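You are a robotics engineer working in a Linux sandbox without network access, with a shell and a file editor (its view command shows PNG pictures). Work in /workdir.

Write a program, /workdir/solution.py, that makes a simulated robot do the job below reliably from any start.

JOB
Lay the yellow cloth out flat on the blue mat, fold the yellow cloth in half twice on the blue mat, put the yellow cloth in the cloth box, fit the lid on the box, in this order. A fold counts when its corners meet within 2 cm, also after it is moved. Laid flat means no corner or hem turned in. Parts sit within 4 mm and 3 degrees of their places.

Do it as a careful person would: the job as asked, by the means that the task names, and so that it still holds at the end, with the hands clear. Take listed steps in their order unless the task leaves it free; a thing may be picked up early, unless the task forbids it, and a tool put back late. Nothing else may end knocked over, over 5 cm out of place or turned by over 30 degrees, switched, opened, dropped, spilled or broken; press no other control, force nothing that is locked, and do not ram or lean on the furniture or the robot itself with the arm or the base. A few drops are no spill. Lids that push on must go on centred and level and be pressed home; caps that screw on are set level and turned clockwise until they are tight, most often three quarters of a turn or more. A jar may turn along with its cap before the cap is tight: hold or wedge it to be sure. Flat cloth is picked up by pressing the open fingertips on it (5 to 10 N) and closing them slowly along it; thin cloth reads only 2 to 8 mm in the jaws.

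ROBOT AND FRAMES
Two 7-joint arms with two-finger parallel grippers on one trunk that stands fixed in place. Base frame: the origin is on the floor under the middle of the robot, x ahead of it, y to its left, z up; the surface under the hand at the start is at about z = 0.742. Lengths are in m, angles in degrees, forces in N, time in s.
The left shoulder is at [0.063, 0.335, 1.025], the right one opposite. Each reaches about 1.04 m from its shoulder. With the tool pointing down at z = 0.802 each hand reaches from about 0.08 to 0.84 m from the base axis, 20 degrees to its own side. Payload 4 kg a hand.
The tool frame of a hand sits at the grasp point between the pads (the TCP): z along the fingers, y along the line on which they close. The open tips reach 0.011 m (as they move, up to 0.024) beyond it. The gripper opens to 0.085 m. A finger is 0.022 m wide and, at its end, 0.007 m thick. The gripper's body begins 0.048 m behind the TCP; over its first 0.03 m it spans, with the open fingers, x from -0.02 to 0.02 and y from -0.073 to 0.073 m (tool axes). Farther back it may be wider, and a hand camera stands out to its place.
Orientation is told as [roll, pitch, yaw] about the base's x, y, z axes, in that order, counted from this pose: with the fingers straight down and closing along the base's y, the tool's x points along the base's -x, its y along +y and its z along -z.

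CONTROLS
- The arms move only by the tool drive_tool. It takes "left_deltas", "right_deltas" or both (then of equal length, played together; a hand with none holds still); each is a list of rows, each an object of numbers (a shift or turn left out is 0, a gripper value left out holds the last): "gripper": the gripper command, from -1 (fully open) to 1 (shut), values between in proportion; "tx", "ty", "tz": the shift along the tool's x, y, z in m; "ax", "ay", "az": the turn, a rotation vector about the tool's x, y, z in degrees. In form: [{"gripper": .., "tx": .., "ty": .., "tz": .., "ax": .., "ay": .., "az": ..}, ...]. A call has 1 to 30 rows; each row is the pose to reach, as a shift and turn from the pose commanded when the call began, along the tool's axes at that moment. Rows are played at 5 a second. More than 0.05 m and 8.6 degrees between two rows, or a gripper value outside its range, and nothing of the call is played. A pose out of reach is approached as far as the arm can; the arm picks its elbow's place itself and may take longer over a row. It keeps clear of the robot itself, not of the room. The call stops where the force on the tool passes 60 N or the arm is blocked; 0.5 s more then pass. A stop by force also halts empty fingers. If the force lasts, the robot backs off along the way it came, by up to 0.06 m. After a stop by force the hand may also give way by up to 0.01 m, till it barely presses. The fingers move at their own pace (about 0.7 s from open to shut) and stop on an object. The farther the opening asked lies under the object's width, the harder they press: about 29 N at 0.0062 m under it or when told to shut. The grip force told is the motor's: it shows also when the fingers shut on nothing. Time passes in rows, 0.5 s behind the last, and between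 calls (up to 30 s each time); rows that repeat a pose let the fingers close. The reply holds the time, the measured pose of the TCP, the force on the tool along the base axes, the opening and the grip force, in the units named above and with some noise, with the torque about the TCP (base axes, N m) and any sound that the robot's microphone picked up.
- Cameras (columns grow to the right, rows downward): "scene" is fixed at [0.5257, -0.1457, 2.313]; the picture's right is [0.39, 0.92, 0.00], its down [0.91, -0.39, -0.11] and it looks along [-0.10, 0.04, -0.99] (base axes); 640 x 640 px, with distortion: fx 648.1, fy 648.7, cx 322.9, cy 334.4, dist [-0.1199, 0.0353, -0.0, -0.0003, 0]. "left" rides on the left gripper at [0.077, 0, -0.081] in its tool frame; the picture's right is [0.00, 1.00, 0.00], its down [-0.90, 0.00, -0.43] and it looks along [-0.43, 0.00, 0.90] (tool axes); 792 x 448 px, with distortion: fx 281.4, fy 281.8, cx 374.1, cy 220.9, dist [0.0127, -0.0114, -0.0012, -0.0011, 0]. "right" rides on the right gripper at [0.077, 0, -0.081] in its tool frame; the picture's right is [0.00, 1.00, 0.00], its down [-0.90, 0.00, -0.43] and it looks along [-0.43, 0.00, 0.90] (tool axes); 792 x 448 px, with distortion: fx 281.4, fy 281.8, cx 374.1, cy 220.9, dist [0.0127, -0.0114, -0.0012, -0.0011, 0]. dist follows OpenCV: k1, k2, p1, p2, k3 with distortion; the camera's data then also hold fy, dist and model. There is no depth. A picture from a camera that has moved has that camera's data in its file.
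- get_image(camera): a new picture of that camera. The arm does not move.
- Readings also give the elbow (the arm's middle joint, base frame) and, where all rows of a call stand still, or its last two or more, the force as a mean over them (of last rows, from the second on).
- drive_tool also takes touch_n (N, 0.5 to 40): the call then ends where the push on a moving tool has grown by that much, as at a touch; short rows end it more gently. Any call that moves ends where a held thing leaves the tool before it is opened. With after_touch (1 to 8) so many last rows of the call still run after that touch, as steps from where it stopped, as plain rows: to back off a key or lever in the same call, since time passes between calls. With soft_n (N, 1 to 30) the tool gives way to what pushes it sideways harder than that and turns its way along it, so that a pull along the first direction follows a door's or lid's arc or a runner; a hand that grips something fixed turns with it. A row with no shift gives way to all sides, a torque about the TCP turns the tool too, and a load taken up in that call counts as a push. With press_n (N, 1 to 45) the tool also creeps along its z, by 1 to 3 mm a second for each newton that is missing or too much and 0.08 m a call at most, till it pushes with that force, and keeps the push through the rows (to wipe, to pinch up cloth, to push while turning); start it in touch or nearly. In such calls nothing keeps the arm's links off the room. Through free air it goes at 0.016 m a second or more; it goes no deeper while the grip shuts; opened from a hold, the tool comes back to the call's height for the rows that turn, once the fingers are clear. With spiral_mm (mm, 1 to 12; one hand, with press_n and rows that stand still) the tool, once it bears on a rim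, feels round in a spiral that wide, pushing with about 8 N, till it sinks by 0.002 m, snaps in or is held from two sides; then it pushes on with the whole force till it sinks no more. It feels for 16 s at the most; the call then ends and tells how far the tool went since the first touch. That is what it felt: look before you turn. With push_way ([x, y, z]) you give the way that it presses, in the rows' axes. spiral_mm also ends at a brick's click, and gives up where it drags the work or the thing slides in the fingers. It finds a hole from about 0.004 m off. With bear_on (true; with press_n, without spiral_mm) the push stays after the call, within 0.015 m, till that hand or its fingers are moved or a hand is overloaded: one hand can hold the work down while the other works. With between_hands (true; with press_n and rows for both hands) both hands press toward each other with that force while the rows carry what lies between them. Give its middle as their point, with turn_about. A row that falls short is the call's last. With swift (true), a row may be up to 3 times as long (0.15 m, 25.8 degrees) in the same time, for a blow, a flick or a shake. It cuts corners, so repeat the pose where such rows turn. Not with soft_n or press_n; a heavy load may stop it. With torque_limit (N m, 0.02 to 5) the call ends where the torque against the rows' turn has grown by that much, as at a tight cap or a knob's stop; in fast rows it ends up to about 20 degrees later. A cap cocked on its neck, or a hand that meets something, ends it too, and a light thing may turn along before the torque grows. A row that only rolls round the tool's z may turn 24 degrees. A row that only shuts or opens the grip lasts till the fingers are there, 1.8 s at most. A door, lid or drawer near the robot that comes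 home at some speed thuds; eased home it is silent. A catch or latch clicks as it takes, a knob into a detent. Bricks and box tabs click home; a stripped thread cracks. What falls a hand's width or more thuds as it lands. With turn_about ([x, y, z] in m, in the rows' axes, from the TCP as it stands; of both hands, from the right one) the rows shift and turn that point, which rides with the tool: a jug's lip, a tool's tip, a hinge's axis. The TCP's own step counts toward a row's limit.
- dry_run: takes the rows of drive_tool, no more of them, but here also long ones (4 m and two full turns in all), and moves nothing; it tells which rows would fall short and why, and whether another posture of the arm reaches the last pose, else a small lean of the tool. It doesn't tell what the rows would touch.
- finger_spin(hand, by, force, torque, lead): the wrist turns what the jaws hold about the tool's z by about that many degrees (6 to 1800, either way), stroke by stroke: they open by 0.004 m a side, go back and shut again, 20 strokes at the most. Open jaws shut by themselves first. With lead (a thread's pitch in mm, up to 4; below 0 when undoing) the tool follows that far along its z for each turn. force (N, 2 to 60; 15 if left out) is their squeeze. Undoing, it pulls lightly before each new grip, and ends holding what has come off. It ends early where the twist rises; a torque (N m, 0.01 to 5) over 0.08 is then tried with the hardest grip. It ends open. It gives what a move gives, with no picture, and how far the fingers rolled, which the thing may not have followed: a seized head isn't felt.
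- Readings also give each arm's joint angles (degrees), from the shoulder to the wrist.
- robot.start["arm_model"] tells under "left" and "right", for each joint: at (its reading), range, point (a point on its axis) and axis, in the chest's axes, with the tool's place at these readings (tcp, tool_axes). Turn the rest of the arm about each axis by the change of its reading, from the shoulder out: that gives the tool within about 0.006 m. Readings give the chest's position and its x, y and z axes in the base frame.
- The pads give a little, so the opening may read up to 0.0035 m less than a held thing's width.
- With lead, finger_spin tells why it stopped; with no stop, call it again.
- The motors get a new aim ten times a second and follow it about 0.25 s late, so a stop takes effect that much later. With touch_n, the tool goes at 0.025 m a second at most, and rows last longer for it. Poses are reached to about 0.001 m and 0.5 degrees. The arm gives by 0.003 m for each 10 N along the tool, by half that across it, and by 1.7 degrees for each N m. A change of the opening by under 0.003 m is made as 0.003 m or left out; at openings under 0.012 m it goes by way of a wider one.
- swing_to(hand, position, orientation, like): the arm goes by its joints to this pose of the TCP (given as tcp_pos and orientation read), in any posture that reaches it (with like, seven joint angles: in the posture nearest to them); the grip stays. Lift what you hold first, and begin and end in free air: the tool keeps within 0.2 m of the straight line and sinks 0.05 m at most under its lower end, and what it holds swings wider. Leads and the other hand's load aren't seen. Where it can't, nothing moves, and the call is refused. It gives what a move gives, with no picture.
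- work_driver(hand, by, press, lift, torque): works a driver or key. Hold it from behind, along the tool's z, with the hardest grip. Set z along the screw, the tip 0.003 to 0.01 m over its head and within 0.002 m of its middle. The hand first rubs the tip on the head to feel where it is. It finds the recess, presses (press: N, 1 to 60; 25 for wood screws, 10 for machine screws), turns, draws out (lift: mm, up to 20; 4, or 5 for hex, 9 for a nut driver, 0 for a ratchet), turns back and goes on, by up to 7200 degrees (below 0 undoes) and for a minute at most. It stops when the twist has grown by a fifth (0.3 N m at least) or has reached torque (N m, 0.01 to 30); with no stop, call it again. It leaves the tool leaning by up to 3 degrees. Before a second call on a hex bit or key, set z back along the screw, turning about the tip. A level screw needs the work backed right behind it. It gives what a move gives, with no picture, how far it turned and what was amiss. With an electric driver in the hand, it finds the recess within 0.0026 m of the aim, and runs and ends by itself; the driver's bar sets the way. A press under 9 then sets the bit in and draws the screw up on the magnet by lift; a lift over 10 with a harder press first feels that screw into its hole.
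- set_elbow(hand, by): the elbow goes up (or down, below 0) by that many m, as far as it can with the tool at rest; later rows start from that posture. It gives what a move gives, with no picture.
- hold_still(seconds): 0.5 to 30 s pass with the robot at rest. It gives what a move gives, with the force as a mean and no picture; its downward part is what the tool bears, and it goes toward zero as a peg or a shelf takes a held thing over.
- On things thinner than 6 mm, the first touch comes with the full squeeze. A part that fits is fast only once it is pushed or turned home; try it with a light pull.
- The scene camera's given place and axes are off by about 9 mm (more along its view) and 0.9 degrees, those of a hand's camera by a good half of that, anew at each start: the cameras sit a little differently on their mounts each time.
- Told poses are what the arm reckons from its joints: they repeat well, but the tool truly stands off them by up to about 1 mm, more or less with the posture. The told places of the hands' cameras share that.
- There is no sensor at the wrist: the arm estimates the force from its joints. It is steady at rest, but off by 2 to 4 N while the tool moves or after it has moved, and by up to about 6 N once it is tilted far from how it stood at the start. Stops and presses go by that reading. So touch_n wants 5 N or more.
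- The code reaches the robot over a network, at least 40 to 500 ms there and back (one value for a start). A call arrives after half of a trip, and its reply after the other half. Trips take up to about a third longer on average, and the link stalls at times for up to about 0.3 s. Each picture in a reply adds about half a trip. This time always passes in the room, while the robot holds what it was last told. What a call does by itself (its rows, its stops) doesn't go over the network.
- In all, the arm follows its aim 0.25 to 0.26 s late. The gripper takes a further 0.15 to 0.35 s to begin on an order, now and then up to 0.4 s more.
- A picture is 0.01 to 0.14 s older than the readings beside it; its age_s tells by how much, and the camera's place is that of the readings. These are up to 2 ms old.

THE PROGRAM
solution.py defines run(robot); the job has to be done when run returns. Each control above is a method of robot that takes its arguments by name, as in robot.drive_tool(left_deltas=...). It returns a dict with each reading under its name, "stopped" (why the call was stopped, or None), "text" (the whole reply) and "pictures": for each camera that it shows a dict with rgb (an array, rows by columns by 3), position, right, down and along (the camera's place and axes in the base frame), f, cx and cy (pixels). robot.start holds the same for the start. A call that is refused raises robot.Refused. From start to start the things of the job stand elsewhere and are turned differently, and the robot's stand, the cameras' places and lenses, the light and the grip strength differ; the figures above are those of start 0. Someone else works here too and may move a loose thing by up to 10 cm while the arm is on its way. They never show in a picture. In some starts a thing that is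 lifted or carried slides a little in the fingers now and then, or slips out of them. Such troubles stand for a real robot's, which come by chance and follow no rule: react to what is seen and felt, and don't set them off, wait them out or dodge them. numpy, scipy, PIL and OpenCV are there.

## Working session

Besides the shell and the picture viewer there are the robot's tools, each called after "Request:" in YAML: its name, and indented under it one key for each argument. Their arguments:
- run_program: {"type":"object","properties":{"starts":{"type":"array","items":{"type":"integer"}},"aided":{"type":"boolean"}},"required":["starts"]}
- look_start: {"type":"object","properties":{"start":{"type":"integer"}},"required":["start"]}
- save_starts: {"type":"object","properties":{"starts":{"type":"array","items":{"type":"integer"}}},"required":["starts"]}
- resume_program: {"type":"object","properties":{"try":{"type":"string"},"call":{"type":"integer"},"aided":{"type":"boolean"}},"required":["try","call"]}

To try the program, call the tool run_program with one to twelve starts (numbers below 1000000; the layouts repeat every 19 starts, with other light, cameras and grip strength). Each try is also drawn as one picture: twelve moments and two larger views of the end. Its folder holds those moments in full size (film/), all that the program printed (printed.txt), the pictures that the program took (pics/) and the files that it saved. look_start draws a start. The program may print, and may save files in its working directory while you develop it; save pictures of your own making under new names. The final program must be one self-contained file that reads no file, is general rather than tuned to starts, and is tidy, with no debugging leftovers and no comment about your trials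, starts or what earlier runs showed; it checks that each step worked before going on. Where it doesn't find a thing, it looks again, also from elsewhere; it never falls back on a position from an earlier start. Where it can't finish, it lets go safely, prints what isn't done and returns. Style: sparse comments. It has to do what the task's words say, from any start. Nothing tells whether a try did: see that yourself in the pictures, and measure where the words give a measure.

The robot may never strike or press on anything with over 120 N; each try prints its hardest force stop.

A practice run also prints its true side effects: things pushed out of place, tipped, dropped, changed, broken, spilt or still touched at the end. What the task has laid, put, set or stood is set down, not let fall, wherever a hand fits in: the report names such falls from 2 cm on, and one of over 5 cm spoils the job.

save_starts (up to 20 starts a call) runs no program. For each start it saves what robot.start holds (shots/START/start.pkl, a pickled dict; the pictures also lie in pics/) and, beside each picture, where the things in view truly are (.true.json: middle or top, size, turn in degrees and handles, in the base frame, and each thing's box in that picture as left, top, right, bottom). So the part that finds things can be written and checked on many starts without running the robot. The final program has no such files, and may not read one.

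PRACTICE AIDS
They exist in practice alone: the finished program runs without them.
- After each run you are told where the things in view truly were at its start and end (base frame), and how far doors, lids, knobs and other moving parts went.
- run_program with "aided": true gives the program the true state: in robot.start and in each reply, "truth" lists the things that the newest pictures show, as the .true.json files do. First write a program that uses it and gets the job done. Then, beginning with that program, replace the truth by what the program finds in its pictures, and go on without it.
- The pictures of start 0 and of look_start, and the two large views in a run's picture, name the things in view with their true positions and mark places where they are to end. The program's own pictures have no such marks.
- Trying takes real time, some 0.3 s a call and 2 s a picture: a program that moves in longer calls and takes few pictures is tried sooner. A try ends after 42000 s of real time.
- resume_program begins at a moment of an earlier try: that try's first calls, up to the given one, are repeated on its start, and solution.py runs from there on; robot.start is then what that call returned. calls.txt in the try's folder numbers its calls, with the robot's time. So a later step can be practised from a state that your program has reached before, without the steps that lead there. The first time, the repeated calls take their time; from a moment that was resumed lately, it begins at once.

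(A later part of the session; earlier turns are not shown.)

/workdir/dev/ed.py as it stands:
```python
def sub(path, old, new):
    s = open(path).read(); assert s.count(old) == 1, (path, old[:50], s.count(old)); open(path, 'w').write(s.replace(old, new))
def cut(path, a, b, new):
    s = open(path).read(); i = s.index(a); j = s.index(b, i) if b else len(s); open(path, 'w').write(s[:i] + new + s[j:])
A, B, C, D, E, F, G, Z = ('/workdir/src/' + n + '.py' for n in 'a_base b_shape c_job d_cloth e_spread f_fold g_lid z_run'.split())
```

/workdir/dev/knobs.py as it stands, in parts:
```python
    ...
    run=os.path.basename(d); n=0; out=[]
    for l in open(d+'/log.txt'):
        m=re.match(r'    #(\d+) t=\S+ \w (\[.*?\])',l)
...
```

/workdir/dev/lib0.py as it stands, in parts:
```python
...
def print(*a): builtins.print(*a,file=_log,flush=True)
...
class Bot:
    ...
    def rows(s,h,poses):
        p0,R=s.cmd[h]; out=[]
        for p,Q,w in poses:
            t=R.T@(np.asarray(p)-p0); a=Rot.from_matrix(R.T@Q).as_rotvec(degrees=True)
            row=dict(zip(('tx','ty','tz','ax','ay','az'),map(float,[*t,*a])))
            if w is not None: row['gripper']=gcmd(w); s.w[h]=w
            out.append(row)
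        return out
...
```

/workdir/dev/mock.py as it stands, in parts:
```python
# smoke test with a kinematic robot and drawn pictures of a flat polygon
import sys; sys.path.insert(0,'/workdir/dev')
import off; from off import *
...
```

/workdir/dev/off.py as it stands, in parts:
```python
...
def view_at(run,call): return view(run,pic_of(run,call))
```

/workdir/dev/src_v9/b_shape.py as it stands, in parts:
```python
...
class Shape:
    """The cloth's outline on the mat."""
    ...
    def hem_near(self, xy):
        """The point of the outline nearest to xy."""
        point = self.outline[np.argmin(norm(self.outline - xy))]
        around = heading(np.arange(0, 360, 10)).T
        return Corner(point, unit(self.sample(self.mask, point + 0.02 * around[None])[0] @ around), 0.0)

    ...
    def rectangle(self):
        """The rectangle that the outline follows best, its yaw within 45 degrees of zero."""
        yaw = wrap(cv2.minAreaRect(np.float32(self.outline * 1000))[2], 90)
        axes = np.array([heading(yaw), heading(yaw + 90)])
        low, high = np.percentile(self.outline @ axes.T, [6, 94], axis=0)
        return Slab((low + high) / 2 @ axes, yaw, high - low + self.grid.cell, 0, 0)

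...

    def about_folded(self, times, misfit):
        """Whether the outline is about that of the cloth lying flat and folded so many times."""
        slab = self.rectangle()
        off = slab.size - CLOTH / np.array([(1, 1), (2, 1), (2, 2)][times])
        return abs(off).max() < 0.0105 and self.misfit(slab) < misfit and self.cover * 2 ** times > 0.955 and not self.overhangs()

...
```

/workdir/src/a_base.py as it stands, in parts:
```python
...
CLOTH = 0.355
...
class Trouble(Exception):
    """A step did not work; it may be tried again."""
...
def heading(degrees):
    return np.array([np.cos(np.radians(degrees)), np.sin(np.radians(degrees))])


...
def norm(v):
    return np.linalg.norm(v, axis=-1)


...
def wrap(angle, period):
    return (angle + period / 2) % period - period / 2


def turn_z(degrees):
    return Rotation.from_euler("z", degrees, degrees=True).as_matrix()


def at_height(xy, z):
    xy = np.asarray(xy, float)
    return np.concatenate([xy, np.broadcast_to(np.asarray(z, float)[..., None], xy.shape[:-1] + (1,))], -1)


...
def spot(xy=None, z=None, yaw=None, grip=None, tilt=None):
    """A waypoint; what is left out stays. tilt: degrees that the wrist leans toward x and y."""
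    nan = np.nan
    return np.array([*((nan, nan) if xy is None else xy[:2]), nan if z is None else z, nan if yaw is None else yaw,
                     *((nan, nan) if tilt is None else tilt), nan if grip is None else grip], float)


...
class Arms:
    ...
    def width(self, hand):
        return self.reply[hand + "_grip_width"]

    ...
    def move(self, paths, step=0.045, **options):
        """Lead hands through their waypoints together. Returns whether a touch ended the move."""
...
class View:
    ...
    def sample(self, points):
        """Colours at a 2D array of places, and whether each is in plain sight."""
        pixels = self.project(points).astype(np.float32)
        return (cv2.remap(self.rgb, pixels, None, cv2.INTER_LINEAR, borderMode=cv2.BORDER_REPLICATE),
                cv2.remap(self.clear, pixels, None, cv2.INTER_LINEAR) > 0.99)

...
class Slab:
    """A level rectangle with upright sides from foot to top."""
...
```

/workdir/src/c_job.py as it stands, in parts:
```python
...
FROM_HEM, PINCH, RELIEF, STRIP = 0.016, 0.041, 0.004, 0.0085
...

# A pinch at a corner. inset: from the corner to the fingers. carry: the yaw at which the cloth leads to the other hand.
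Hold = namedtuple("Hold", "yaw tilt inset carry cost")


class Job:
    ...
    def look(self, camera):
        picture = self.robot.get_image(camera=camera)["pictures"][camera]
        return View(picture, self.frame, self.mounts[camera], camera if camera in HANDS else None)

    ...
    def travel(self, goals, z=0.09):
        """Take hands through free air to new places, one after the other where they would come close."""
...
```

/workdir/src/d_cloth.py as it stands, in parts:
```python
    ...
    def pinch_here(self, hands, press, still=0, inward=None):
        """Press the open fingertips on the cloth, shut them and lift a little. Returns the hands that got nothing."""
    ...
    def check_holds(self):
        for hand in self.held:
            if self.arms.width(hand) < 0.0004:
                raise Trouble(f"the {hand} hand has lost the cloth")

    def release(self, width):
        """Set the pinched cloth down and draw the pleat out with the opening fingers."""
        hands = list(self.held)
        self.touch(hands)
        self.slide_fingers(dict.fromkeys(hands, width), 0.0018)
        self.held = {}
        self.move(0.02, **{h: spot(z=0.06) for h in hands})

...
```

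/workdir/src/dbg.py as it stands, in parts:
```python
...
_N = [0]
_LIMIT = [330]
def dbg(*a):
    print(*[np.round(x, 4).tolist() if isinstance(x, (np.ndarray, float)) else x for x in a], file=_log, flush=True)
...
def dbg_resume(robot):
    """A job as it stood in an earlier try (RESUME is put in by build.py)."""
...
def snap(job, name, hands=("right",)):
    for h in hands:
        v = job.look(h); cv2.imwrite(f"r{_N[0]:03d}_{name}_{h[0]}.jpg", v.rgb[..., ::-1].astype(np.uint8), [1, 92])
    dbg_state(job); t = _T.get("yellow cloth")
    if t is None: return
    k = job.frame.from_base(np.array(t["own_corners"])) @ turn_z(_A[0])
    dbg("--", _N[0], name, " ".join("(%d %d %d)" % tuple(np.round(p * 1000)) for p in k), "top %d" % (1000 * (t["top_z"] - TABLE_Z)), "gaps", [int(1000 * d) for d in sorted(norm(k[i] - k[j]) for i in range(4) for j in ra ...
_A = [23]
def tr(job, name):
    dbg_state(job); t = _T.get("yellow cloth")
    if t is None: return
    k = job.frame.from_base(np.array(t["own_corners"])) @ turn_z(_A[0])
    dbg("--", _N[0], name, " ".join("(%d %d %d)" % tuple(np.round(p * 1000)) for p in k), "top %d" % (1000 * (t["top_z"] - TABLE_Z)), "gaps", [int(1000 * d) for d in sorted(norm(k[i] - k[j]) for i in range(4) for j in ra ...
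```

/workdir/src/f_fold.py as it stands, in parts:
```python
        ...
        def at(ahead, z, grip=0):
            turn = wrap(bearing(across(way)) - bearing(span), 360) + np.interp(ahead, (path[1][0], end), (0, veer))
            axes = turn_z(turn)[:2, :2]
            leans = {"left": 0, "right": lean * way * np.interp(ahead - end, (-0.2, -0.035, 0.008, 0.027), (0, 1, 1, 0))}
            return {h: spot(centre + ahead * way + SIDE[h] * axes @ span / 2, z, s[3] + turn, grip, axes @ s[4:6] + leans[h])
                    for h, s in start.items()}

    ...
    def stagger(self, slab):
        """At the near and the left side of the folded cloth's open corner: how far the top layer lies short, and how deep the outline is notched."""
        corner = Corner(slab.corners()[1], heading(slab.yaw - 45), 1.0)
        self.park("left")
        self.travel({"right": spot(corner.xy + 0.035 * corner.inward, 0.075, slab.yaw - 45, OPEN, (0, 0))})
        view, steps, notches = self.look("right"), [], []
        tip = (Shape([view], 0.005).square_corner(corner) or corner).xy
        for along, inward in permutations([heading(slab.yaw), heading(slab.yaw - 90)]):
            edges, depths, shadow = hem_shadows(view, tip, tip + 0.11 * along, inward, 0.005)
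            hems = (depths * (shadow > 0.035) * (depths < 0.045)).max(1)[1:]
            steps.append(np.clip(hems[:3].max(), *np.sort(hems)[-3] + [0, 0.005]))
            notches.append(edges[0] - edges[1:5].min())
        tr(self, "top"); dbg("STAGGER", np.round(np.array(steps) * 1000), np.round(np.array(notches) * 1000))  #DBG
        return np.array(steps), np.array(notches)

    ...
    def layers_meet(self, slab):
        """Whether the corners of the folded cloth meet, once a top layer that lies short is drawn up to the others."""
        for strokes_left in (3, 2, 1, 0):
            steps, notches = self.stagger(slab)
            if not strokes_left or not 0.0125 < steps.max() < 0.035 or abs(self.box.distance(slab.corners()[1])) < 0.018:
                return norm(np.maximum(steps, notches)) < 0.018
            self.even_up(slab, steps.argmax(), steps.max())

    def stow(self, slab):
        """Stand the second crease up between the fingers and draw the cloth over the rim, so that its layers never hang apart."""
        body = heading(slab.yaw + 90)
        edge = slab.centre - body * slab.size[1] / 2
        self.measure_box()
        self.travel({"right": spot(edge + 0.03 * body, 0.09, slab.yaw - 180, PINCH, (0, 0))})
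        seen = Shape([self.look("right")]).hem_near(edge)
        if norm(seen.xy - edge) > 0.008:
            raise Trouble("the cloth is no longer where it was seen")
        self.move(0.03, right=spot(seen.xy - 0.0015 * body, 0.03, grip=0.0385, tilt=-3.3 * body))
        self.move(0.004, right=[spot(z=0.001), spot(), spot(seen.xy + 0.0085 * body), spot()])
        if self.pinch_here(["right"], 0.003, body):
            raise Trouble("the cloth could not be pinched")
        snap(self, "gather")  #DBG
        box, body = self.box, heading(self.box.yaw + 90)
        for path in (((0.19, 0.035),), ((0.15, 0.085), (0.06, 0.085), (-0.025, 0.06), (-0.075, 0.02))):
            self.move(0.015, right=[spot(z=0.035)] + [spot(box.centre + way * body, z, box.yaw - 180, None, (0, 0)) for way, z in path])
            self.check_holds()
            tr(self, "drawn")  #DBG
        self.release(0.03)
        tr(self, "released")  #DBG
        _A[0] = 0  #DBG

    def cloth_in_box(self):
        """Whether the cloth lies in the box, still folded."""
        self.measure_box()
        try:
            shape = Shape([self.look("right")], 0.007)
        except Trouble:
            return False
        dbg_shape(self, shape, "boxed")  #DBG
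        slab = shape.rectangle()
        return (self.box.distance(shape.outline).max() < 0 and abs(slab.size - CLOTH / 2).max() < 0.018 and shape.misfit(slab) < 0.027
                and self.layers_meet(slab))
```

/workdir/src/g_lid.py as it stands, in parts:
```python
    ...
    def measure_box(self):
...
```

View /tmp/a.png

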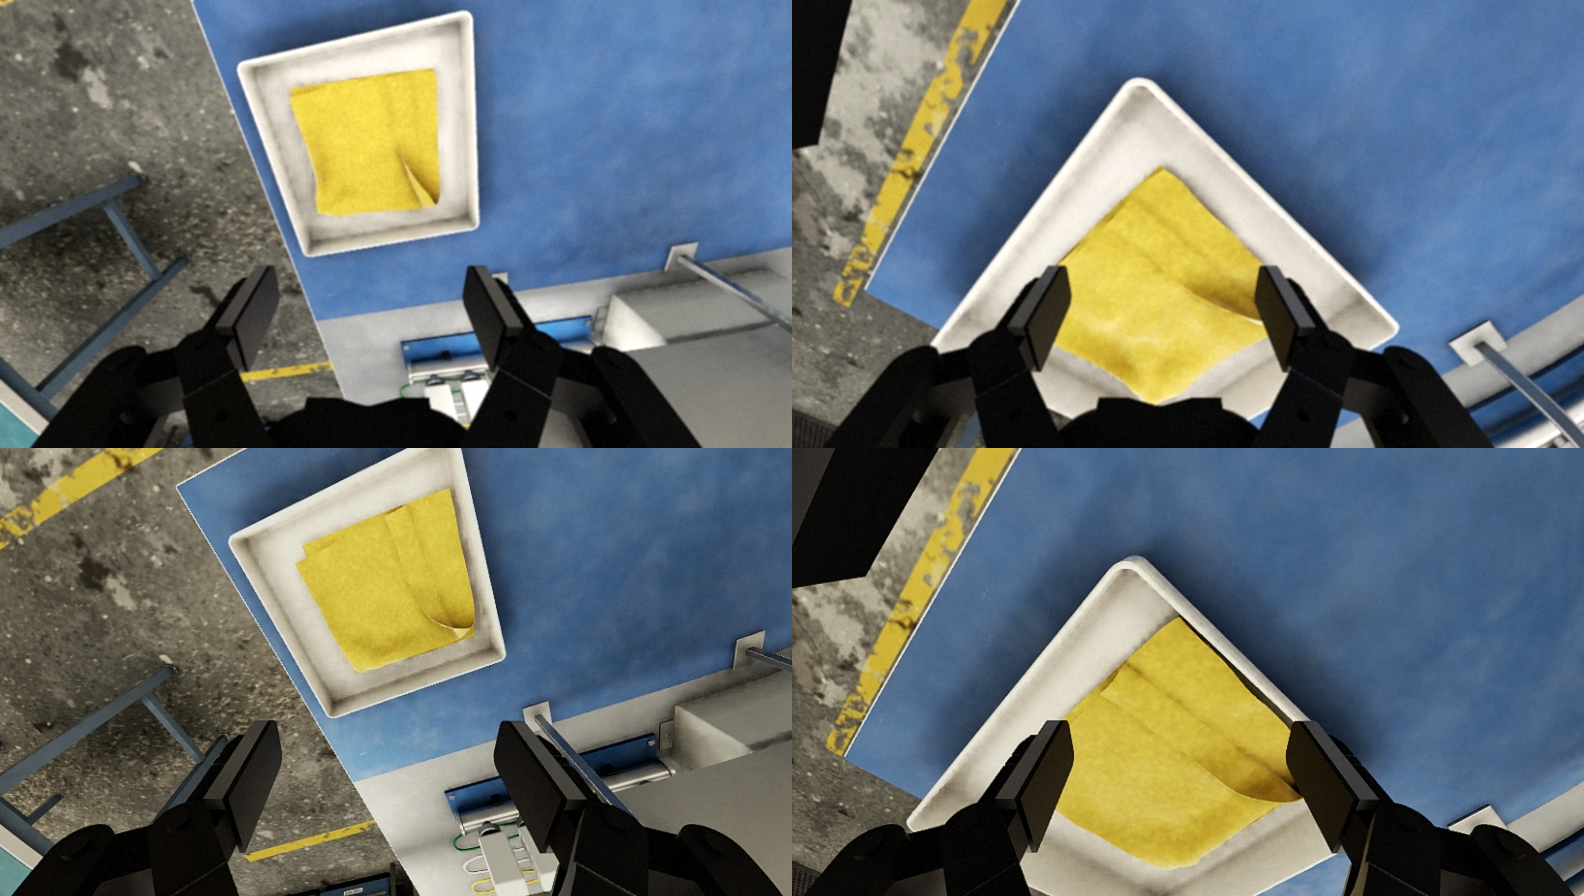

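```bash
cd /workdir && cat > dev/hood.py <<'F'
import sys; sys.path.insert(0,'/workdir/dev')
from off import *
ims=[];rows=[]
for R in sys.argv[1:]:
  for d in sorted(glob.glob(f'/workdir/runs/{R}_start*')):
    run=os.path.basename(d)
    if not os.path.exists(d+'/log.txt'): continue
    L=open(d+'/log.txt').read()
    for m in re.finditer(r'^\[(\d+)\] boxed.*\n(?:  TRUE cloth .*gaps \[(.*)\])?',L,re.M):
        n=int(m[1]); g=[int(x) for x in (m[2] or '').split(',') if x.strip()]; G=max(g) if len(g)==6 else 999
        try: v=view_at(run,n); sh=Shape([v],0.007)
        except Exception as e: continue
        sl=sh.rectangle()
        if abs(sl.size-CLOTH/2).max()>0.02: continue
        loc=np.mgrid[-0.1:0.1:0.001,-0.1:0.1:0.001].transpose(1,2,0)
        xy=sl.centre+loc@np.array([heading(sl.yaw),heading(sl.yaw+90)])
        rgb,_=v.sample(at_height(xy,0.007)); red=cv2.blur(rgb[...,0],(3,3))
        inside=(cv2.erode(sh.sample(sh.mask,xy),np.ones((13,13)))>0.99)
        bh=cv2.morphologyEx(np.where(inside,red,np.median(red[inside])).astype(np.float32),cv2.MORPH_BLACKHAT,np.ones((1,41)))/np.median(red[inside])
        reg=inside&(loc[...,1]>-0.01)&(loc[...,1]<sl.size[1]/2-0.018)
        a=[int((bh[reg]>t).sum()) for t in (0.06,0.1,0.15)]
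        rows.append((a[1],run,n,G,a))
        im=np.ascontiguousarray(rgb[...,::-1].astype(np.uint8)); cv2.putText(im,f'{run[:3]}:{run[9:]} G{G} {a[1]}',(3,195),0,0.5,(0,0,255),1); ims.append((a[1],im))
rows.sort(reverse=True)
for r in rows[:24]: print(r[1:])
print(len(rows),'rest G',[r[3] for r in rows[24:]])
ims=[i for _,i in sorted(ims,key=lambda x:-x[0])][:32]
while len(ims)%8: ims.append(ims[0]*0)
cv2.imwrite('/tmp/a.png',np.vstack([np.hstack(ims[i:i+8]) for i in range(0,len(ims),8)]))
F
python3 dev/hood.py 08? 09?
```

```text
('089_start50', 433, 63, [2784, 1533, 826])
('098_start89', 213, 59, [2001, 1327, 688])
('098_start86', 182, 77, [1625, 663, 339])
('092_start52', 157, 32, [1234, 358, 154])
('088_start10', 185, 50, [1260, 314, 113])
('089_start50', 178, 28, [539, 195, 68])
('092_start59', 206, 49, [486, 161, 91])
('091_start42', 169, 23, [724, 148, 75])
('092_start56', 253, 22, [519, 135, 16])
('089_start41', 258, 22, [324, 123, 21])
('092_start61', 179, 37, [210, 90, 38])
('092_start65', 196, 38, [98, 88, 63])
('089_start42', 168, 19, [286, 61, 36])
('089_start40', 235, 25, [459, 60, 54])
('098_start84', 191, 17, [258, 29, 0])
('097_start71', 254, 14, [151, 25, 3])
('089_start45', 188, 13, [760, 24, 3])
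('098_start88', 249, 17, [215, 15, 0])
('081_start10', 183, 12, [327, 14, 0])
('097_start69', 211, 20, [111, 10, 0])
('097_start76', 190, 19, [80, 6, 0])
('092_start58', 181, 24, [59, 4, 0])
('092_start54', 198, 24, [126, 3, 0])
('092_start53', 248, 13, [27, 2, 0])
44 rest G [15, 20, 6, 12, 18, 22, 6, 8, 17, 10, 25, 30, 6, 22, 5, 5, 11, 23, 12, 17]
```

View /tmp/a.png

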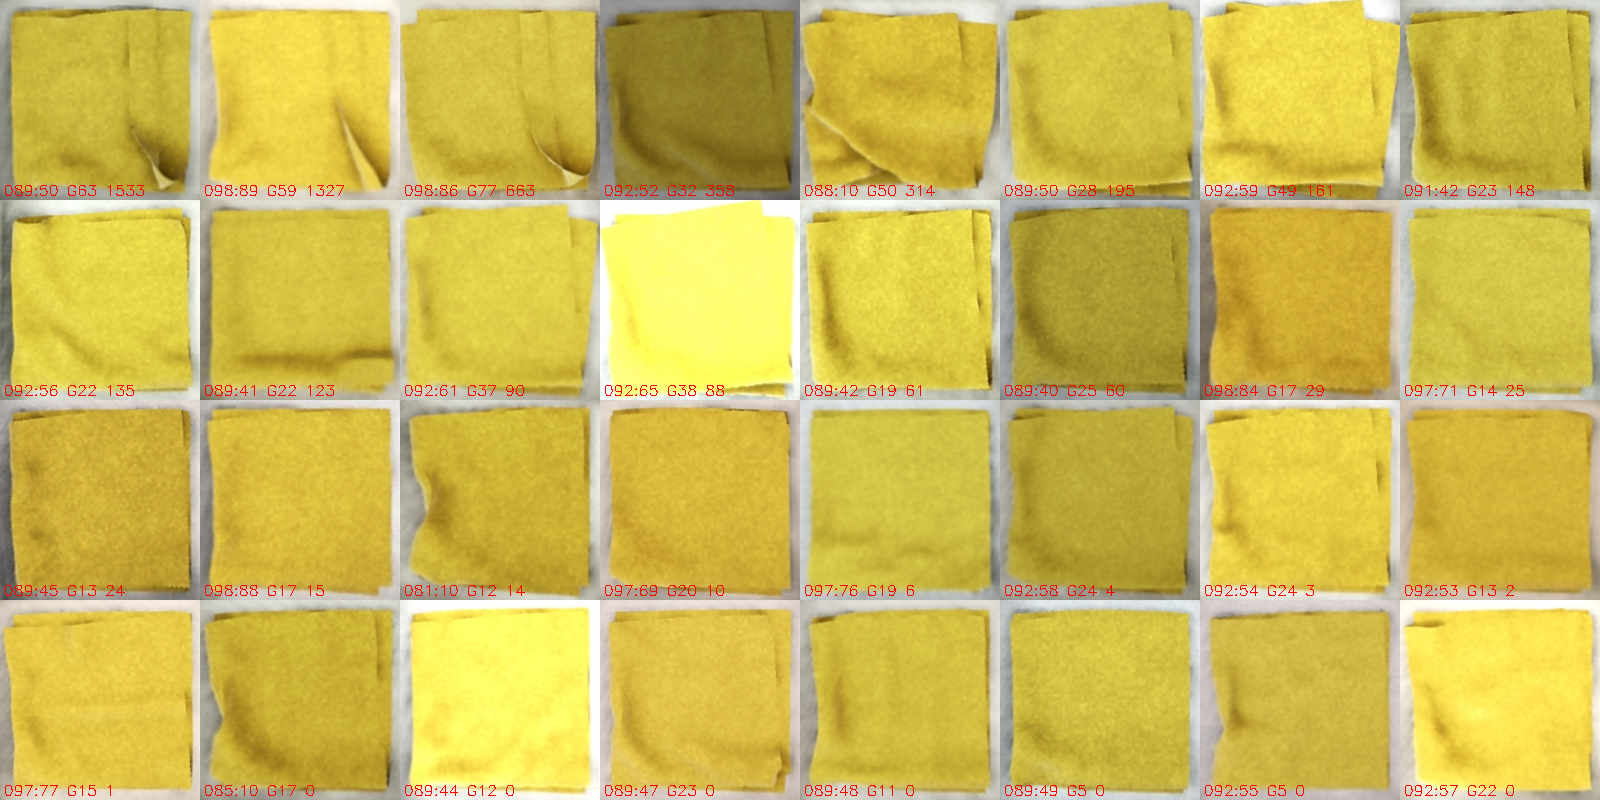

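```bash
cd /workdir && cp -r src dev/src_v10 && python3 - <<'F'
import sys; sys.path.insert(0,'dev')
from ed import *
sub(B,'''    def about_folded(self''','''    def hooded(self):
        """Whether a hem is turned back at the open side of the twice folded cloth: it then stands up and casts a wide shadow."""
        slab, local = self.rectangle(), np.mgrid[-0.01:0.07:0.001, -0.08:0.08:0.001].T
        red = cv2.blur(self.views[-1].sample(at_height(slab.centre + local @ turn_z(-slab.yaw)[:2, :2], 0.007))[0][..., 0], (3, 3))
        return (cv2.morphologyEx(red, cv2.MORPH_BLACKHAT, np.ones((1, 41))) > 0.1 * np.median(red)).sum()

    def about_folded(self''')
F
cat > dev/hood.py <<'F'
import sys; sys.path.insert(0,'/workdir/dev')
from off import *
rows=[]
for R in sys.argv[1:]:
  for d in sorted(glob.glob(f'/workdir/runs/{R}_start*')):
    run=os.path.basename(d)
    if not os.path.exists(d+'/log.txt'): continue
    L=open(d+'/log.txt').read()
    for m in re.finditer(r'^\[(\d+)\] (boxed|survey cover 0.2).*\n(?:  TRUE cloth .*gaps \[(.*)\])?',L,re.M):
        n=int(m[1]); g=[int(x) for x in (m[3] or '').split(',') if x.strip()]; G=max(g) if len(g)==6 else 999
        try: v=view_at(run,n); sh=Shape([v],0.007)
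        except Exception as e: continue
        sl=sh.rectangle()
        if abs(sl.size-CLOTH/2).max()>0.02: continue
        rows.append((int(sh.hooded()),run[:3]+':'+run[9:],n,m[2][0],G))
rows.sort(reverse=True)
print(len(rows),rows[:25])
F
python3 dev/hood.py 08? 09?
python3 - <<'F'
import re,glob,numpy as np
rows=[]
for d in sorted(glob.glob('/workdir/runs/09[78]_*')):
    L=open(d+'/log.txt').read()
    for m in re.finditer(r'^-- (\d+) top \((-?\d+) (-?\d+).*gaps \[(.*)\]\nSTAGGER (\[.*?\]) (\[.*\])',L,re.M):
        s,n=np.array(eval(m[5])),np.array(eval(m[6])); rows.append((round(float(np.linalg.norm(np.maximum(s,n)))),int(m[4].split(',')[-1]),'box' if int(m[3])<-150 else 'mat',d[-2:]))
print(sorted(rows))
F
```

```text
123 [(2680, '089:45', 166, 's', 35), (2657, '098:86', 199, 's', 999), (2135, '092:52', 163, 's', 32), (1909, '092:59', 182, 's', 17), (1797, '097:78', 202, 's', 11), (1582, '088:10', 185, 'b', 50), (1413, '089:41', 258, 'b', 22), (1304, '089:41', 236, 's', 23), (1271, '092:52', 157, 'b', 32), (1232, '089:43', 432, 's', 43), (1131, '089:42', 144, 's', 16), (1126, '097:77', 164, 's', 16), (1100, '089:50', 433, 'b', 63), (1092, '089:50', 439, 's', 63), (1076, '083:25', 354, 's', 19), (1074, '098:83', 207, 's', 84), (948, '083:20', 187, 's', 10), (933, '089:50', 411, 's', 12), (924, '092:59', 206, 'b', 49), (901, '098:86', 159, 's', 13), (858, '085:10', 161, 's', 15), (852, '097:71', 223, 's', 24), (795, '092:65', 172, 's', 13), (783, '092:53', 218, 's', 20), (744, '098:89', 213, 'b', 59)]
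[(1, 13, 'mat', '89'), (3, 59, 'box', '89'), (4, 17, 'box', '84'), (4, 17, 'box', '88'), (5, 18, 'mat', '72'), (5, 19, 'box', '76'), (6, 9, 'mat', '68'), (6, 11, 'mat', '80'), (6, 14, 'mat', '73'), (7, 6, 'box', '78'), (7, 6, 'box', '85'), (7, 8, 'box', '74'), (7, 12, 'box', '81'), (8, 21, 'mat', '69'), (9, 9, 'mat', '74'), (10, 10, 'box', '70'), (10, 13, 'box', '71'), (10, 23, 'mat', '87'), (11, 11, 'mat', '78'), (11, 13, 'box', '77'), (11, 13, 'mat', '84'), (11, 13, 'mat', '86'), (11, 16, 'mat', '77'), (11, 16, 'mat', '88'), (11, 18, 'mat', '71'), (12, 12, 'mat', '85'), (12, 16, 'mat', '81'), (12, 17, 'mat', '70'), (12, 20, 'box', '69'), (14, 14, 'box', '71'), (14, 16, 'box', '68'), (14, 19, 'mat', '76'), (15, 18, 'box', '80'), (17, 15, 'box', '77'), (17, 17, 'box', '73'), (19, 19, 'mat', '70'), (19, 20, 'box', '87'), (19, 22, 'box', '72'), (23, 24, 'mat', '71'), (23, 25, 'box', '68'), (45, 77, 'box', '86')]
```

```bash
cd /workdir && python3 - <<'F'
import sys; sys.path.insert(0,'dev')
from ed import *
sub(B,'np.mgrid[-0.01:0.07:0.001, -0.08:0.08:0.001].T','np.mgrid[-0.075:0.075:0.001, -0.01:0.075:0.001].T')
sub(B,'np.ones((1, 41))','np.ones((41, 1))')
F
python3 dev/hood.py 08? 09?
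cat > dev/hid.py <<'F'
import sys; sys.path.insert(0,'/workdir/dev')
from off import *
P=lambda l:np.array([[int(x) for x in m.split()] for m in re.findall(r'\((-?\d+ -?\d+ -?\d+)\)',l)])
for R in sys.argv[1:]:
  for d in sorted(glob.glob(f'/workdir/runs/{R}_start*')):
    run=os.path.basename(d); L=open(d+'/log.txt').read()
    for m in re.finditer(r'^\[(\d+)\] boxed.*\n  TRUE cloth (\[\[.*\]\]) .*gaps \[(.*)\]',L,re.M):
        n=int(m[1]); g=[int(x) for x in m[3].split(',') if x.strip()]; G=max(g) if len(g)==6 else 999
        if G>40: continue
        v=view_at(run,n); sh=Shape([v],0.007); sl=sh.rectangle(); k=np.array(eval(m[2])); k=k[np.argsort(k[:,2],kind='stable')]
        ax=np.array([heading(sl.yaw),heading(sl.yaw+90)]); loc=(sh.outline-sl.centre)@ax.T
        near=loc[abs(loc[:,0]+sl.size[0]/2-0.025)<0.01,1]; left=loc[abs(loc[:,1]-sl.size[1]/2+0.025)<0.01,0]
        ly=np.median(near[near>0.05])-np.median(near[near<-0.05])+0.002; lx=np.median(left[left>0.05])-np.median(left[left<-0.05])+0.002
        kk=((k[:,:2]-sl.centre)@ax.T-[np.median(left[left<-0.05]),np.median(near[near>0.05])])*[1000,-1000]
        print(run[:3],run[9:],'G',G,'Lx %.0f Ly %.0f'%(lx*1000,ly*1000),'short x',np.round(kk[:,0]).astype(int),'y',np.round(kk[:,1]).astype(int),'z',np.round(k[:,2]*1000).astype(int))
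F
python3 dev/hid.py 089 092 097 098
```

```text
123 [(2055, '098:86', 199, 's', 999), (1514, '098:83', 207, 's', 84), (1241, '098:89', 213, 'b', 59), (1207, '089:50', 433, 'b', 63), (1155, '089:50', 439, 's', 63), (607, '092:52', 163, 's', 32), (589, '098:86', 188, 's', 77), (451, '089:42', 328, 's', 22), (370, '098:86', 182, 'b', 77), (366, '092:52', 157, 'b', 32), (275, '088:10', 185, 'b', 50), (230, '091:42', 169, 'b', 23), (167, '092:56', 223, 's', 27), (159, '089:47', 272, 's', 23), (146, '089:50', 184, 's', 28), (139, '089:40', 241, 's', 25), (117, '089:42', 174, 's', 19), (95, '089:43', 432, 's', 43), (93, '083:25', 354, 's', 19), (88, '092:61', 185, 's', 37), (86, '092:59', 206, 'b', 49), (84, '089:50', 178, 'b', 28), (81, '089:40', 235, 'b', 25), (80, '083:35', 302, 's', 24), (67, '092:61', 179, 'b', 37)]
089 40 G 25 Lx 186 Ly 180 short x [13 13  3  1] y [-2 -2 -2 20] z [5 6 6 9]
089 41 G 22 Lx 186 Ly 182 short x [-1 21  1  9] y [2 1 3 3] z [5 5 7 8]
089 42 G 19 Lx 182 Ly 186 short x [7 1 1 6] y [ 7  2 21  4] z [ 5  8 13 14]
089 44 G 12 Lx 186 Ly 180 short x [10  8 -1  2] y [1 2 1 8] z [ 4  5  7 10]
089 45 G 13 Lx 184 Ly 182 short x [ 9  4  1 -1] y [3 0 3 9] z [ 5  9  9 12]
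089 47 G 23 Lx 182 Ly 184 short x [ 8  6 -1  3] y [ 3 -1 -1 21] z [5 6 7 8]
089 48 G 11 Lx 184 Ly 180 short x [10 -1  5  6] y [ 2 -1 -1  6] z [ 5  6  6 12]
089 49 G 5 Lx 183 Ly 179 short x [5 3 1 1] y [ 3  0  1 -1] z [5 6 6 7]
089 50 G 28 Lx 194 Ly 186 short x [19 12  8 -2] y [ 6  4  3 25] z [5 5 5 8]
092 52 G 32 Lx 182 Ly 190 short x [ 0  3 14  2] y [ 0  0 10 32] z [ 5  5  5 11]
092 53 G 13 Lx 185 Ly 187 short x [ 6 10  3  8] y [12  0  2 10] z [ 5  5  5 11]
092 54 G 24 Lx 186 Ly 185 short x [ 8 12 -1  0] y [-2  3  1 20] z [5 5 7 8]
092 55 G 5 Lx 178 Ly 180 short x [ 1 -2  0  1] y [4 1 2 6] z [ 7  8  9 11]
092 56 G 22 Lx 184 Ly 180 short x [ 9 10  0 14] y [ 4  0  9 13] z [ 5  5 10 23]
092 57 G 22 Lx 184 Ly 188 short x [-1 11  4  0] y [ 5 24  3 17] z [ 5  6  8 10]
092 58 G 24 Lx 188 Ly 186 short x [11 12 10 -1] y [ 6  0  1 20] z [ 5  5  7 12]
092 61 G 37 Lx 184 Ly 192 short x [ 7 12 -8 10] y [14  0 30  3] z [ 5  5 10 16]
092 63 G 6 Lx 178 Ly 182 short x [ 5  2 -1  2] y [4 1 0 4] z [5 6 7 8]
092 65 G 38 Lx 182 Ly 191 short x [ 12   3 -16   5] y [ 8  1 33  2] z [ 5  5  7 11]
092 67 G 30 Lx 183 Ly 190 short x [ 7  5 -4  5] y [ 9 -3 27 -1] z [ 5  6 10 10]
097 68 G 25 Lx 190 Ly 190 short x [11 13 10  0] y [ 8 -1  0 20] z [ 5  5  6 10]
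097 69 G 20 Lx 186 Ly 182 short x [11  7 -1  0] y [2 1 3 9] z [ 5  6 12 20]
097 70 G 10 Lx 188 Ly 182 short x [9 9 0 9] y [ 5 -1  1  4] z [ 5  6  8 12]
097 71 G 14 Lx 186 Ly 182 short x [10 13  1 13] y [ 7 -4 -2  2] z [5 5 5 7]
097 73 G 17 Lx 184 Ly 196 short x [ 7  6  6 -2] y [ 3 20  3 19] z [5 5 6 8]
097 74 G 8 Lx 182 Ly 180 short x [7 5 0 3] y [ 3 -1 -2  2] z [ 5  6  6 13]
097 76 G 19 Lx 182 Ly 180 short x [-1 18  3  3] y [ 1  4 -1  2] z [5 5 6 7]
097 77 G 15 Lx 179 Ly 189 short x [0 1 2 1] y [13  0 15  2] z [ 5  5  8 11]
097 78 G 6 Lx 184 Ly 180 short x [7 6 2 6] y [3 1 2 1] z [ 5  6  6 11]
098 72 G 22 Lx 184 Ly 196 short x [ 3  8  5 -1] y [20  0  1 19] z [ 5  6 14 15]
098 80 G 18 Lx 182 Ly 195 short x [-1  4  4  0] y [20  3  3 17] z [ 5  5 10 11]
098 81 G 12 Lx 180 Ly 181 short x [ 1  1 -1  2] y [-1  6 -2  6] z [ 5  5 10 16]
098 84 G 17 Lx 186 Ly 184 short x [13 16  3  2] y [-2  7  0 -1] z [ 5  5  5 12]
098 85 G 6 Lx 184 Ly 180 short x [6 6 3 5] y [2 2 4 2] z [ 4  5  6 10]
098 87 G 20 Lx 186 Ly 192 short x [ 8 19  6  0] y [ 6 16  1 18] z [5 5 5 6]
098 88 G 17 Lx 186 Ly 184 short x [11  0 16  2] y [-1 -2  5  5] z [5 5 5 6]
```

```bash
cd /workdir && python3 - <<'F'
import re,glob,numpy as np
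rows=[]
for d in sorted(glob.glob('/workdir/runs/09[78]_*')):
    L=open(d+'/log.txt').read()
    for m in re.finditer(r'^-- (\d+) top \((-?\d+) (-?\d+).*gaps \[(.*)\]\nSTAGGER (\[.*?\]) (\[.*\])',L,re.M):
        sz=re.findall(r'rect (\S+)x(\S+)',L[:m.start()])[-1]; ex=np.array([float(sz[1]),float(sz[0])])*1000-177.5
        s,n=np.array(eval(m[5])),np.array(eval(m[6])); rows.append(('box' if int(m[3])<-150 else 'mat',int(m[4].split(',')[-1]),round(float(np.linalg.norm(np.maximum(s,n)))),round(float(np.linalg.norm(np.maximum(np.maximum(s,n),ex)))),np.maximum(s,n).astype(int).tolist(),ex.round().astype(int).tolist(),d[-2:]))
for r in sorted(rows): print(r)
F
```

```text
('box', 6, 7, 7, [3, 6], [2, 6], '85')
('box', 6, 7, 8, [1, 7], [4, 4], '78')
('box', 8, 7, 8, [4, 6], [4, 4], '74')
('box', 10, 10, 10, [5, 9], [4, 8], '70')
('box', 12, 7, 8, [7, 2], [0, 4], '81')
('box', 13, 10, 10, [5, 9], [4, 8], '71')
('box', 13, 11, 11, [7, 8], [8, 2], '77')
('box', 14, 14, 14, [4, 13], [4, 8], '71')
('box', 15, 17, 17, [14, 9], [8, 2], '77')
('box', 16, 14, 16, [12, 7], [10, 10], '68')
('box', 17, 4, 9, [2, 3], [6, 8], '88')
('box', 17, 4, 11, [2, 3], [6, 8], '84')
('box', 17, 17, 18, [16, 6], [16, 6], '73')
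('box', 18, 15, 16, [14, 5], [16, 4], '80')
('box', 19, 5, 7, [1, 5], [4, 6], '76')
('box', 20, 12, 12, [8, 9], [4, 8], '69')
('box', 20, 19, 19, [18, 6], [12, 6], '87')
('box', 22, 19, 19, [18, 7], [18, 6], '72')
('box', 25, 23, 24, [22, 8], [10, 10], '68')
('box', 59, 3, 7, [2, 2], [4, 6], '89')
('box', 77, 45, 45, [45, 3], [18, 6], '86')
('mat', 9, 6, 6, [3, 5], [2, 4], '68')
('mat', 9, 9, 9, [3, 8], [4, 4], '74')
('mat', 11, 6, 7, [2, 6], [4, 2], '80')
('mat', 11, 11, 12, [2, 11], [4, 8], '78')
('mat', 12, 12, 12, [4, 11], [2, 4], '85')
('mat', 13, 1, 4, [1, 1], [2, 2], '89')
('mat', 13, 11, 11, [1, 11], [2, 6], '86')
('mat', 13, 11, 12, [3, 11], [4, 10], '84')
('mat', 14, 6, 7, [2, 6], [4, 6], '73')
('mat', 16, 11, 11, [4, 10], [2, 4], '77')
('mat', 16, 11, 15, [11, 0], [4, 10], '88')
('mat', 16, 12, 12, [11, 4], [6, 4], '81')
('mat', 17, 12, 12, [8, 9], [8, 8], '70')
('mat', 18, 5, 7, [2, 5], [6, 4], '72')
('mat', 18, 11, 11, [5, 10], [4, 8], '71')
('mat', 19, 14, 14, [9, 11], [2, 10], '76')
('mat', 19, 19, 19, [16, 10], [8, 8], '70')
('mat', 21, 8, 9, [3, 7], [6, 4], '69')
('mat', 23, 10, 10, [2, 10], [2, 2], '87')
('mat', 24, 23, 23, [0, 23], [4, 8], '71')
```

```bash
cd /workdir && cat dev/st.py | head -30; python3 dev/st.py 097; python3 dev/st.py 098
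```

```text
# st.py RUN [starts]: corners through the stow, as Ua La Ub relative to Lb
import sys,glob,numpy as np,re
ds=[f'/workdir/runs/{sys.argv[1]}_start{s}' for s in sys.argv[2:]] or sorted(glob.glob(f'/workdir/runs/{sys.argv[1]}_*'))
P=lambda l:np.array([[int(x) for x in m.split()] for m in re.findall(r'\((-?\d+ -?\d+ -?\d+)\)',l)])
gap=lambda k:max(np.linalg.norm(a-b) for a in k for b in k)
for d in ds:
    for part in open(d+'/log.txt').read().split('STEP the second fold')[1:]:
        part=re.split(r'STEP (packed|open|edge|hem)',part)[0]; S={}; seq=[]
        for m in re.finditer(r'^-- (\d+) (\w+) (.*)',part,re.M): S.setdefault(m[2],[]).append((m[1],P(m[3]))); seq.append((m[2],P(m[3]),m[1]))
        if 'gather' not in S: continue
        k0,k=S['drag'][0][1],S['pinch'][0][1]; o=np.argsort(k[:,1]); mv=S['drag'][-1][1][:,0]*1.01-k0[:,0]
        (La,Ua),(Lb,Ub)=sorted(o[:2],key=lambda i:mv[i]),sorted(o[2:],key=lambda i:mv[i])
        stack=lambda k:''.join('(%d %d)'%tuple((k[i]-k[Lb])[:2]) for i in (Ua,La,Ub))+'G%d'%gap(k)
        i=[n for n,_,_ in seq].index('down')
        print(d.split('start')[1]+':'+S['gather'][0][0],' '.join(re.findall(r'GRIP \d (.*)',part.split('STEP put')[1])),*['| '+n[:3]+' '+stack(k) for n,k,_ in seq[i+1:]])
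68:173 r:9.6/41 r:10.0/36 r:9.6/39 | top (6 -6)(6 2)(4 2)G9 | gat (6 -6)(6 2)(2 -2)G8 | dra (3 -7)(7 1)(-9 -13)G21 | dra (-2 -7)(3 1)(-16 -16)G25 | rel (-1 -9)(4 0)(-15 -16)G25 | top (1 -8)(3 1)(-10 -20)G25 | top (1 -8)(3 1)(-9 -10)G16
69:202 r:3.0/21 | top (21 -2)(13 1)(4 -5)G21 | gat (20 -2)(12 1)(3 -8)G22 | dra (16 -11)(10 -5)(-1 -6)G21 | dra (11 -5)(8 -2)(-3 -5)G20 | rel (11 -5)(8 -2)(-3 -5)G20 | top (12 1)(8 2)(1 -6)G19
70:240 r:4.6/6 r:2.8/45 | top (12 -10)(13 1)(8 -15)G19 | top (11 -12)(12 0)(8 -7)G16 | gat (11 -12)(13 0)(8 -8)G16 | dra (8 -14)(11 -4)(5 -10)G16 | dra (7 -8)(9 -2)(7 -8)G11 | rel (6 -8)(9 -2)(7 -7)G10 | top (9 -4)(9 2)(9 -3)G10
71:245 r:3.0/33 | top (14 -13)(16 -2)(23 -6)G23 | top (14 -12)(16 -1)(9 -7)G18 | gat (14 -12)(16 -1)(10 -8)G18 | dra (10 -15)(16 -4)(8 -10)G18 | dra (9 -12)(13 -1)(12 -8)G15 | rel (7 -12)(12 -2)(10 -8)G13 | top (10 -9)(12 2)(12 -4)G13 | top (12 -7)(12 3)(9 -5)G13
73:167 r:1.5/38 | top (3 -13)(1 2)(4 1)G15 | gat (4 -15)(2 1)(2 -4)G16 | dra (-4 -14)(2 0)(-10 -7)G15 | dra (-9 -14)(0 0)(-14 -10)G17 | rel (-8 -14)(1 0)(-14 -10)G18 | top (0 -17)(1 0)(-7 -16)G18
74:236 r:2.8/12 | top (6 -7)(6 1)(4 -3)G9 | gat (6 -7)(6 1)(3 -2)G9 | dra (5 -8)(7 0)(4 -2)G9 | dra (5 -6)(4 -2)(1 -4)G9 | rel (6 -6)(5 -2)(2 -5)G9 | top (7 -5)(5 -1)(3 -4)G9
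76:181 r:3.4/11 | top (11 -12)(-7 -9)(4 -3)G18 | gat (11 -12)(-7 -9)(3 -5)G18 | dra (9 -12)(-8 -7)(1 -5)G17 | dra (13 -5)(-5 -2)(-1 -3)G18 | rel (14 -7)(-4 -2)(-1 -3)G18 | top (15 -4)(-4 -2)(0 -3)G19
77:178 r:2.3/23 | top (2 -12)(3 2)(10 2)G16 | gat (1 -12)(2 3)(6 -9)G15 | dra (-1 -11)(3 3)(3 -12)G15 | dra (-3 -10)(0 3)(-3 -14)G17 | rel (-4 -11)(0 1)(-3 -13)G14 | top (-2 -11)(0 2)(-1 -13)G15 | top (-2 -10)(0 3)(1 -5)G13
78:216 r:2.9/44 | top (8 -8)(7 2)(10 0)G11 | gat (8 -8)(7 2)(10 0)G11 | dra (6 -7)(8 0)(9 -2)G10 | dra (4 -2)(4 0)(4 -1)G6 | rel (4 -3)(4 -1)(4 -1)G6 | top (5 -1)(4 1)(4 1)G6
72:240 r:2.0/10 | top (0 -18)(4 -2)(8 -3)G18 | gat (0 -18)(4 -1)(6 -4)G18 | dra (-8 -17)(3 -3)(-7 -13)G19 | dra (-9 -17)(3 -1)(-12 -14)G21 | rel (-10 -16)(3 0)(-13 -13)G22 | top (-2 -19)(3 1)(-6 -18)G22
80:182 r:1.7/41 | top (-2 -11)(0 0)(4 -3)G11 | gat (-2 -11)(0 0)(3 -2)G11 | dra (-4 -9)(0 1)(-1 -7)G10 | dra (-11 -13)(0 0)(-10 -11)G17 | rel (-11 -14)(0 0)(-9 -11)G18 | top (-6 -16)(0 0)(-5 -13)G17
81:175 r:5.5/3 r:3.2/26 | top (3 -16)(5 -5)(2 -12)G16 | gat (3 -16)(5 -5)(2 -13)G16 | dra (-3 -13)(2 -5)(-4 -12)G14 | dra (-2 -7)(0 -2)(-1 -8)G12 | rel (-2 -7)(1 -2)(-1 -8)G12 | top (1 -8)(1 -1)(2 -8)G13
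84:182 r:2.8/36 | top (7 -11)(9 1)(6 0)G13 | gat (9 -9)(10 2)(7 2)G13 | dra (4 -11)(9 -3)(5 -1)G12 | dra (9 -7)(8 -1)(-2 0)G15 | rel (10 -11)(10 -2)(-1 1)G17 | top (14 -7)(10 2)(-1 1)G18
85:168 r:4.0/6 r:2.9/36 | top (1 -5)(5 3)(10 3)G13 | gat (1 -5)(5 3)(8 2)G11 | dra (0 -3)(6 0)(9 0)G11 | dra (3 -1)(3 -1)(2 0)G6 | rel (3 0)(3 0)(2 1)G6 | top (3 2)(3 2)(2 2)G6
86:173 r:1.6/31 | top (9 -10)(1 1)(10 -2)G13 | gat (9 -10)(1 0)(9 -4)G13 | dra (7 -12)(1 1)(3 -10)G14 | dra (-2 -17)(0 1)(-13 -74)G76 | rel (-1 -19)(1 0)(-14 -75)G76 | top (2 -18)(1 1)(-1 -76)G77
87:169 r:1.5/30 | top (21 -10)(1 -5)(9 -1)G23 | gat (21 -10)(2 -5)(10 1)G23 | dra (16 -16)(0 -4)(4 -3)G22 | dra (7 -18)(1 -5)(-6 -9)G19 | rel (7 -19)(0 -5)(-13 -14)G20 | top (12 -16)(1 -5)(-8 -17)G20
88:240 r:2.6/28 | top (16 -3)(11 1)(3 -11)G16 | gat (16 -3)(12 2)(2 -9)G16 | dra (12 -12)(11 -6)(-2 -9)G16 | dra (11 -10)(10 -4)(-1 -6)G14 | rel (11 -15)(10 -6)(-1 -8)G18 | top (16 -7)(11 -1)(2 -7)G17
89:204 r:2.9/32 | top (-5 -10)(-2 2)(2 1)G13 | gat (-5 -10)(-2 2)(3 1)G14 | dra (-8 -7)(-1 3)(3 0)G13 | dra (-4 -4)(-2 2)(-25 -54)G60 | rel (-5 -7)(-3 1)(-28 -53)G59 | top (-1 -8)(-3 -1)(-3 -60)G60
```

```bash
cd /workdir && python3 - <<'F'
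import sys; sys.path.insert(0,'dev')
from ed import *
sub(B,'> 0.1 * np.median(red)).sum()','> 0.1 * np.median(red)).sum() > 250')
sub(F,'At the near and the left side','At the left and the near side')
sub(F,'''                and self.layers_meet(slab))''','''                and not shape.hooded() and self.layers_meet(slab))''')
cut(F,'    def stow(self','        self.release(0.03)\n        tr(self, "released")','''    def gather(self, slab, bite):
        """Stand this much of the second crease up between the fingers. Returns whether its inner layers are caught too."""
        body = heading(slab.yaw + 90)
        edge = slab.centre - body * slab.size[1] / 2
        self.travel({"right": spot(edge + 0.03 * body, 0.09, slab.yaw - 180, PINCH, (0, 0))})
        seen = Shape([self.look("right")]).hem_near(edge)
        if norm(seen.xy - edge) > 0.012:
            raise Trouble("the cloth is no longer where it was seen")
        xy = seen.xy + (bite - 0.0195) * body
        self.move(0.03, right=spot(xy - 0.01 * body, 0.03, grip=0.0385, tilt=-3.3 * body))
        self.move(0.004, right=[spot(z=0.001), spot(), spot(xy), spot()])
        if self.pinch_here(["right"], 0.003, body):
            raise Trouble("the cloth could not be pinched")
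        snap(self, "gather"); dbg("edge moved", (seen.xy - edge) @ body)  #DBG
        return self.arms.width("right") > 0.0022

    def stow(self, slab):
        """Draw the cloth by its second crease over the rim, so that its layers never hang apart."""
        self.measure_box()
        if not self.gather(slab, 0.0285):
            self.release(0.03)
            self.gather(slab, 0.0305)
        box, body = self.box, heading(self.box.yaw + 90)
        for path in (((0.19, 0.035),), OVER_THE_RIM):
            self.move(0.015, right=[spot(z=0.035)] + [spot(box.centre + way * body, z, box.yaw - 180, None, (0, 0)) for way, z in path])
            self.check_holds()
            tr(self, "drawn")  #DBG
''')
sub(C,'''

# A pinch at a corner.''','''

# How the hand takes the cloth into the box: beside the box's middle, and z.
OVER_THE_RIM = ((0.15, 0.085), (0.09, 0.105), (0.03, 0.105), (0.01, 0.102), (-0.01, 0.09), (-0.04, 0.06), (-0.072, 0.02))

# A pinch at a corner.''')
F
sed -n '/def stow/,/def cloth_in_box/p' src/f_fold.py
cat > dev/x50.py <<'F'

def run(robot):
    job = self = dbg_resume(robot); arms = job.arms; _LIMIT[0] = _N[0] + 70
    try:
        arms.at["right"][3] = -180 + wrap(arms.at["right"][3] + 180, 360); arms.at["left"][3] = wrap(arms.at["left"][3], 360)
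        yaw = arms.at["right"][3] + 180; body = heading(yaw + 90); _A[0] = 0
        slab = Slab(arms.at["right"][:2] + 0.06 * body, yaw, 0.18, 0, 0)
        self.look("right"); tr(self, "first")
        keep = self.measure_box; self.measure_box = lambda: None
        self.stow(slab); snap(self, "end")
    except Exception:
        dbg(_tb.format_exc()); print(_tb.format_exc()[-60:])
F
python3 build.py dev/x50.py --resume=098_start86:165
```

```text
    def stow(self, slab):
        """Draw the cloth by its second crease over the rim, so that its layers never hang apart."""
        self.measure_box()
        if not self.gather(slab, 0.0285):
            self.release(0.03)
            self.gather(slab, 0.0305)
        box, body = self.box, heading(self.box.yaw + 90)
        for path in (((0.19, 0.035),), OVER_THE_RIM):
            self.move(0.015, right=[spot(z=0.035)] + [spot(box.centre + way * body, z, box.yaw - 180, None, (0, 0)) for way, z in path])
            self.check_holds()
            tr(self, "drawn")  #DBG
        self.release(0.03)
        tr(self, "released")  #DBG
        _A[0] = 0  #DBG

    def cloth_in_box(self):
1669 lines
```

Request:
resume_program:
  try: "098_start86"
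  call: 165
  aided: true

```text
start 86: the program ran to its end; ended at 359 s after 18 calls; force stops 0; side effects: none; picture: runs/101_start86/film.png
truly, at the start (base frame, m): yellow cloth middle [0.454, 0.008, 0.759], its own corners [[0.424, 0.048, 0.742], [0.358, -0.033, 0.751], [0.498, -0.059, 0.747], [0.517, 0.138, 0.746]], 31% lying open; blue mat top [0.461, -0.048, 0.742], turned -176.0 degrees; cloth box top [0.436, -0.394, 0.746], turned -86.0 degrees; box lid middle [0.404, 0.31, 0.761], turned -125.0 degrees; cloth box middle [0.436, -0.394, 0.764], turned -86.0 degrees
truly, at the end (base frame, m): yellow cloth middle [0.434, -0.386, 0.75], its own corners [[0.352, -0.31, 0.752], [0.35, -0.311, 0.747], [0.348, -0.294, 0.748], [0.348, -0.295, 0.753]], 26% lying open; blue mat top [0.461, -0.048, 0.742], turned -176.0 degrees; cloth box top [0.436, -0.394, 0.746], turned -86.0 degrees; box lid middle [0.356, 0.376, 0.761], turned -86.0 degrees; cloth box middle [0.436, -0.394, 0.764], turned -86.0 degrees; flanged steel tube middle [0.384, 0.6, 0.77], turned -86.0 degrees; short steel stub middle [0.304, 0.59, 0.758], turned -86.0 degrees; small copper blank middle [0.488, 0.588, 0.77], turned 4.0 degrees; flanged steel tube middle [0.309, 0.665, 0.77], turned -86.0 degrees; bronze bellows middle [0.389, 0.675, 0.777], turned -86.0 degrees
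```

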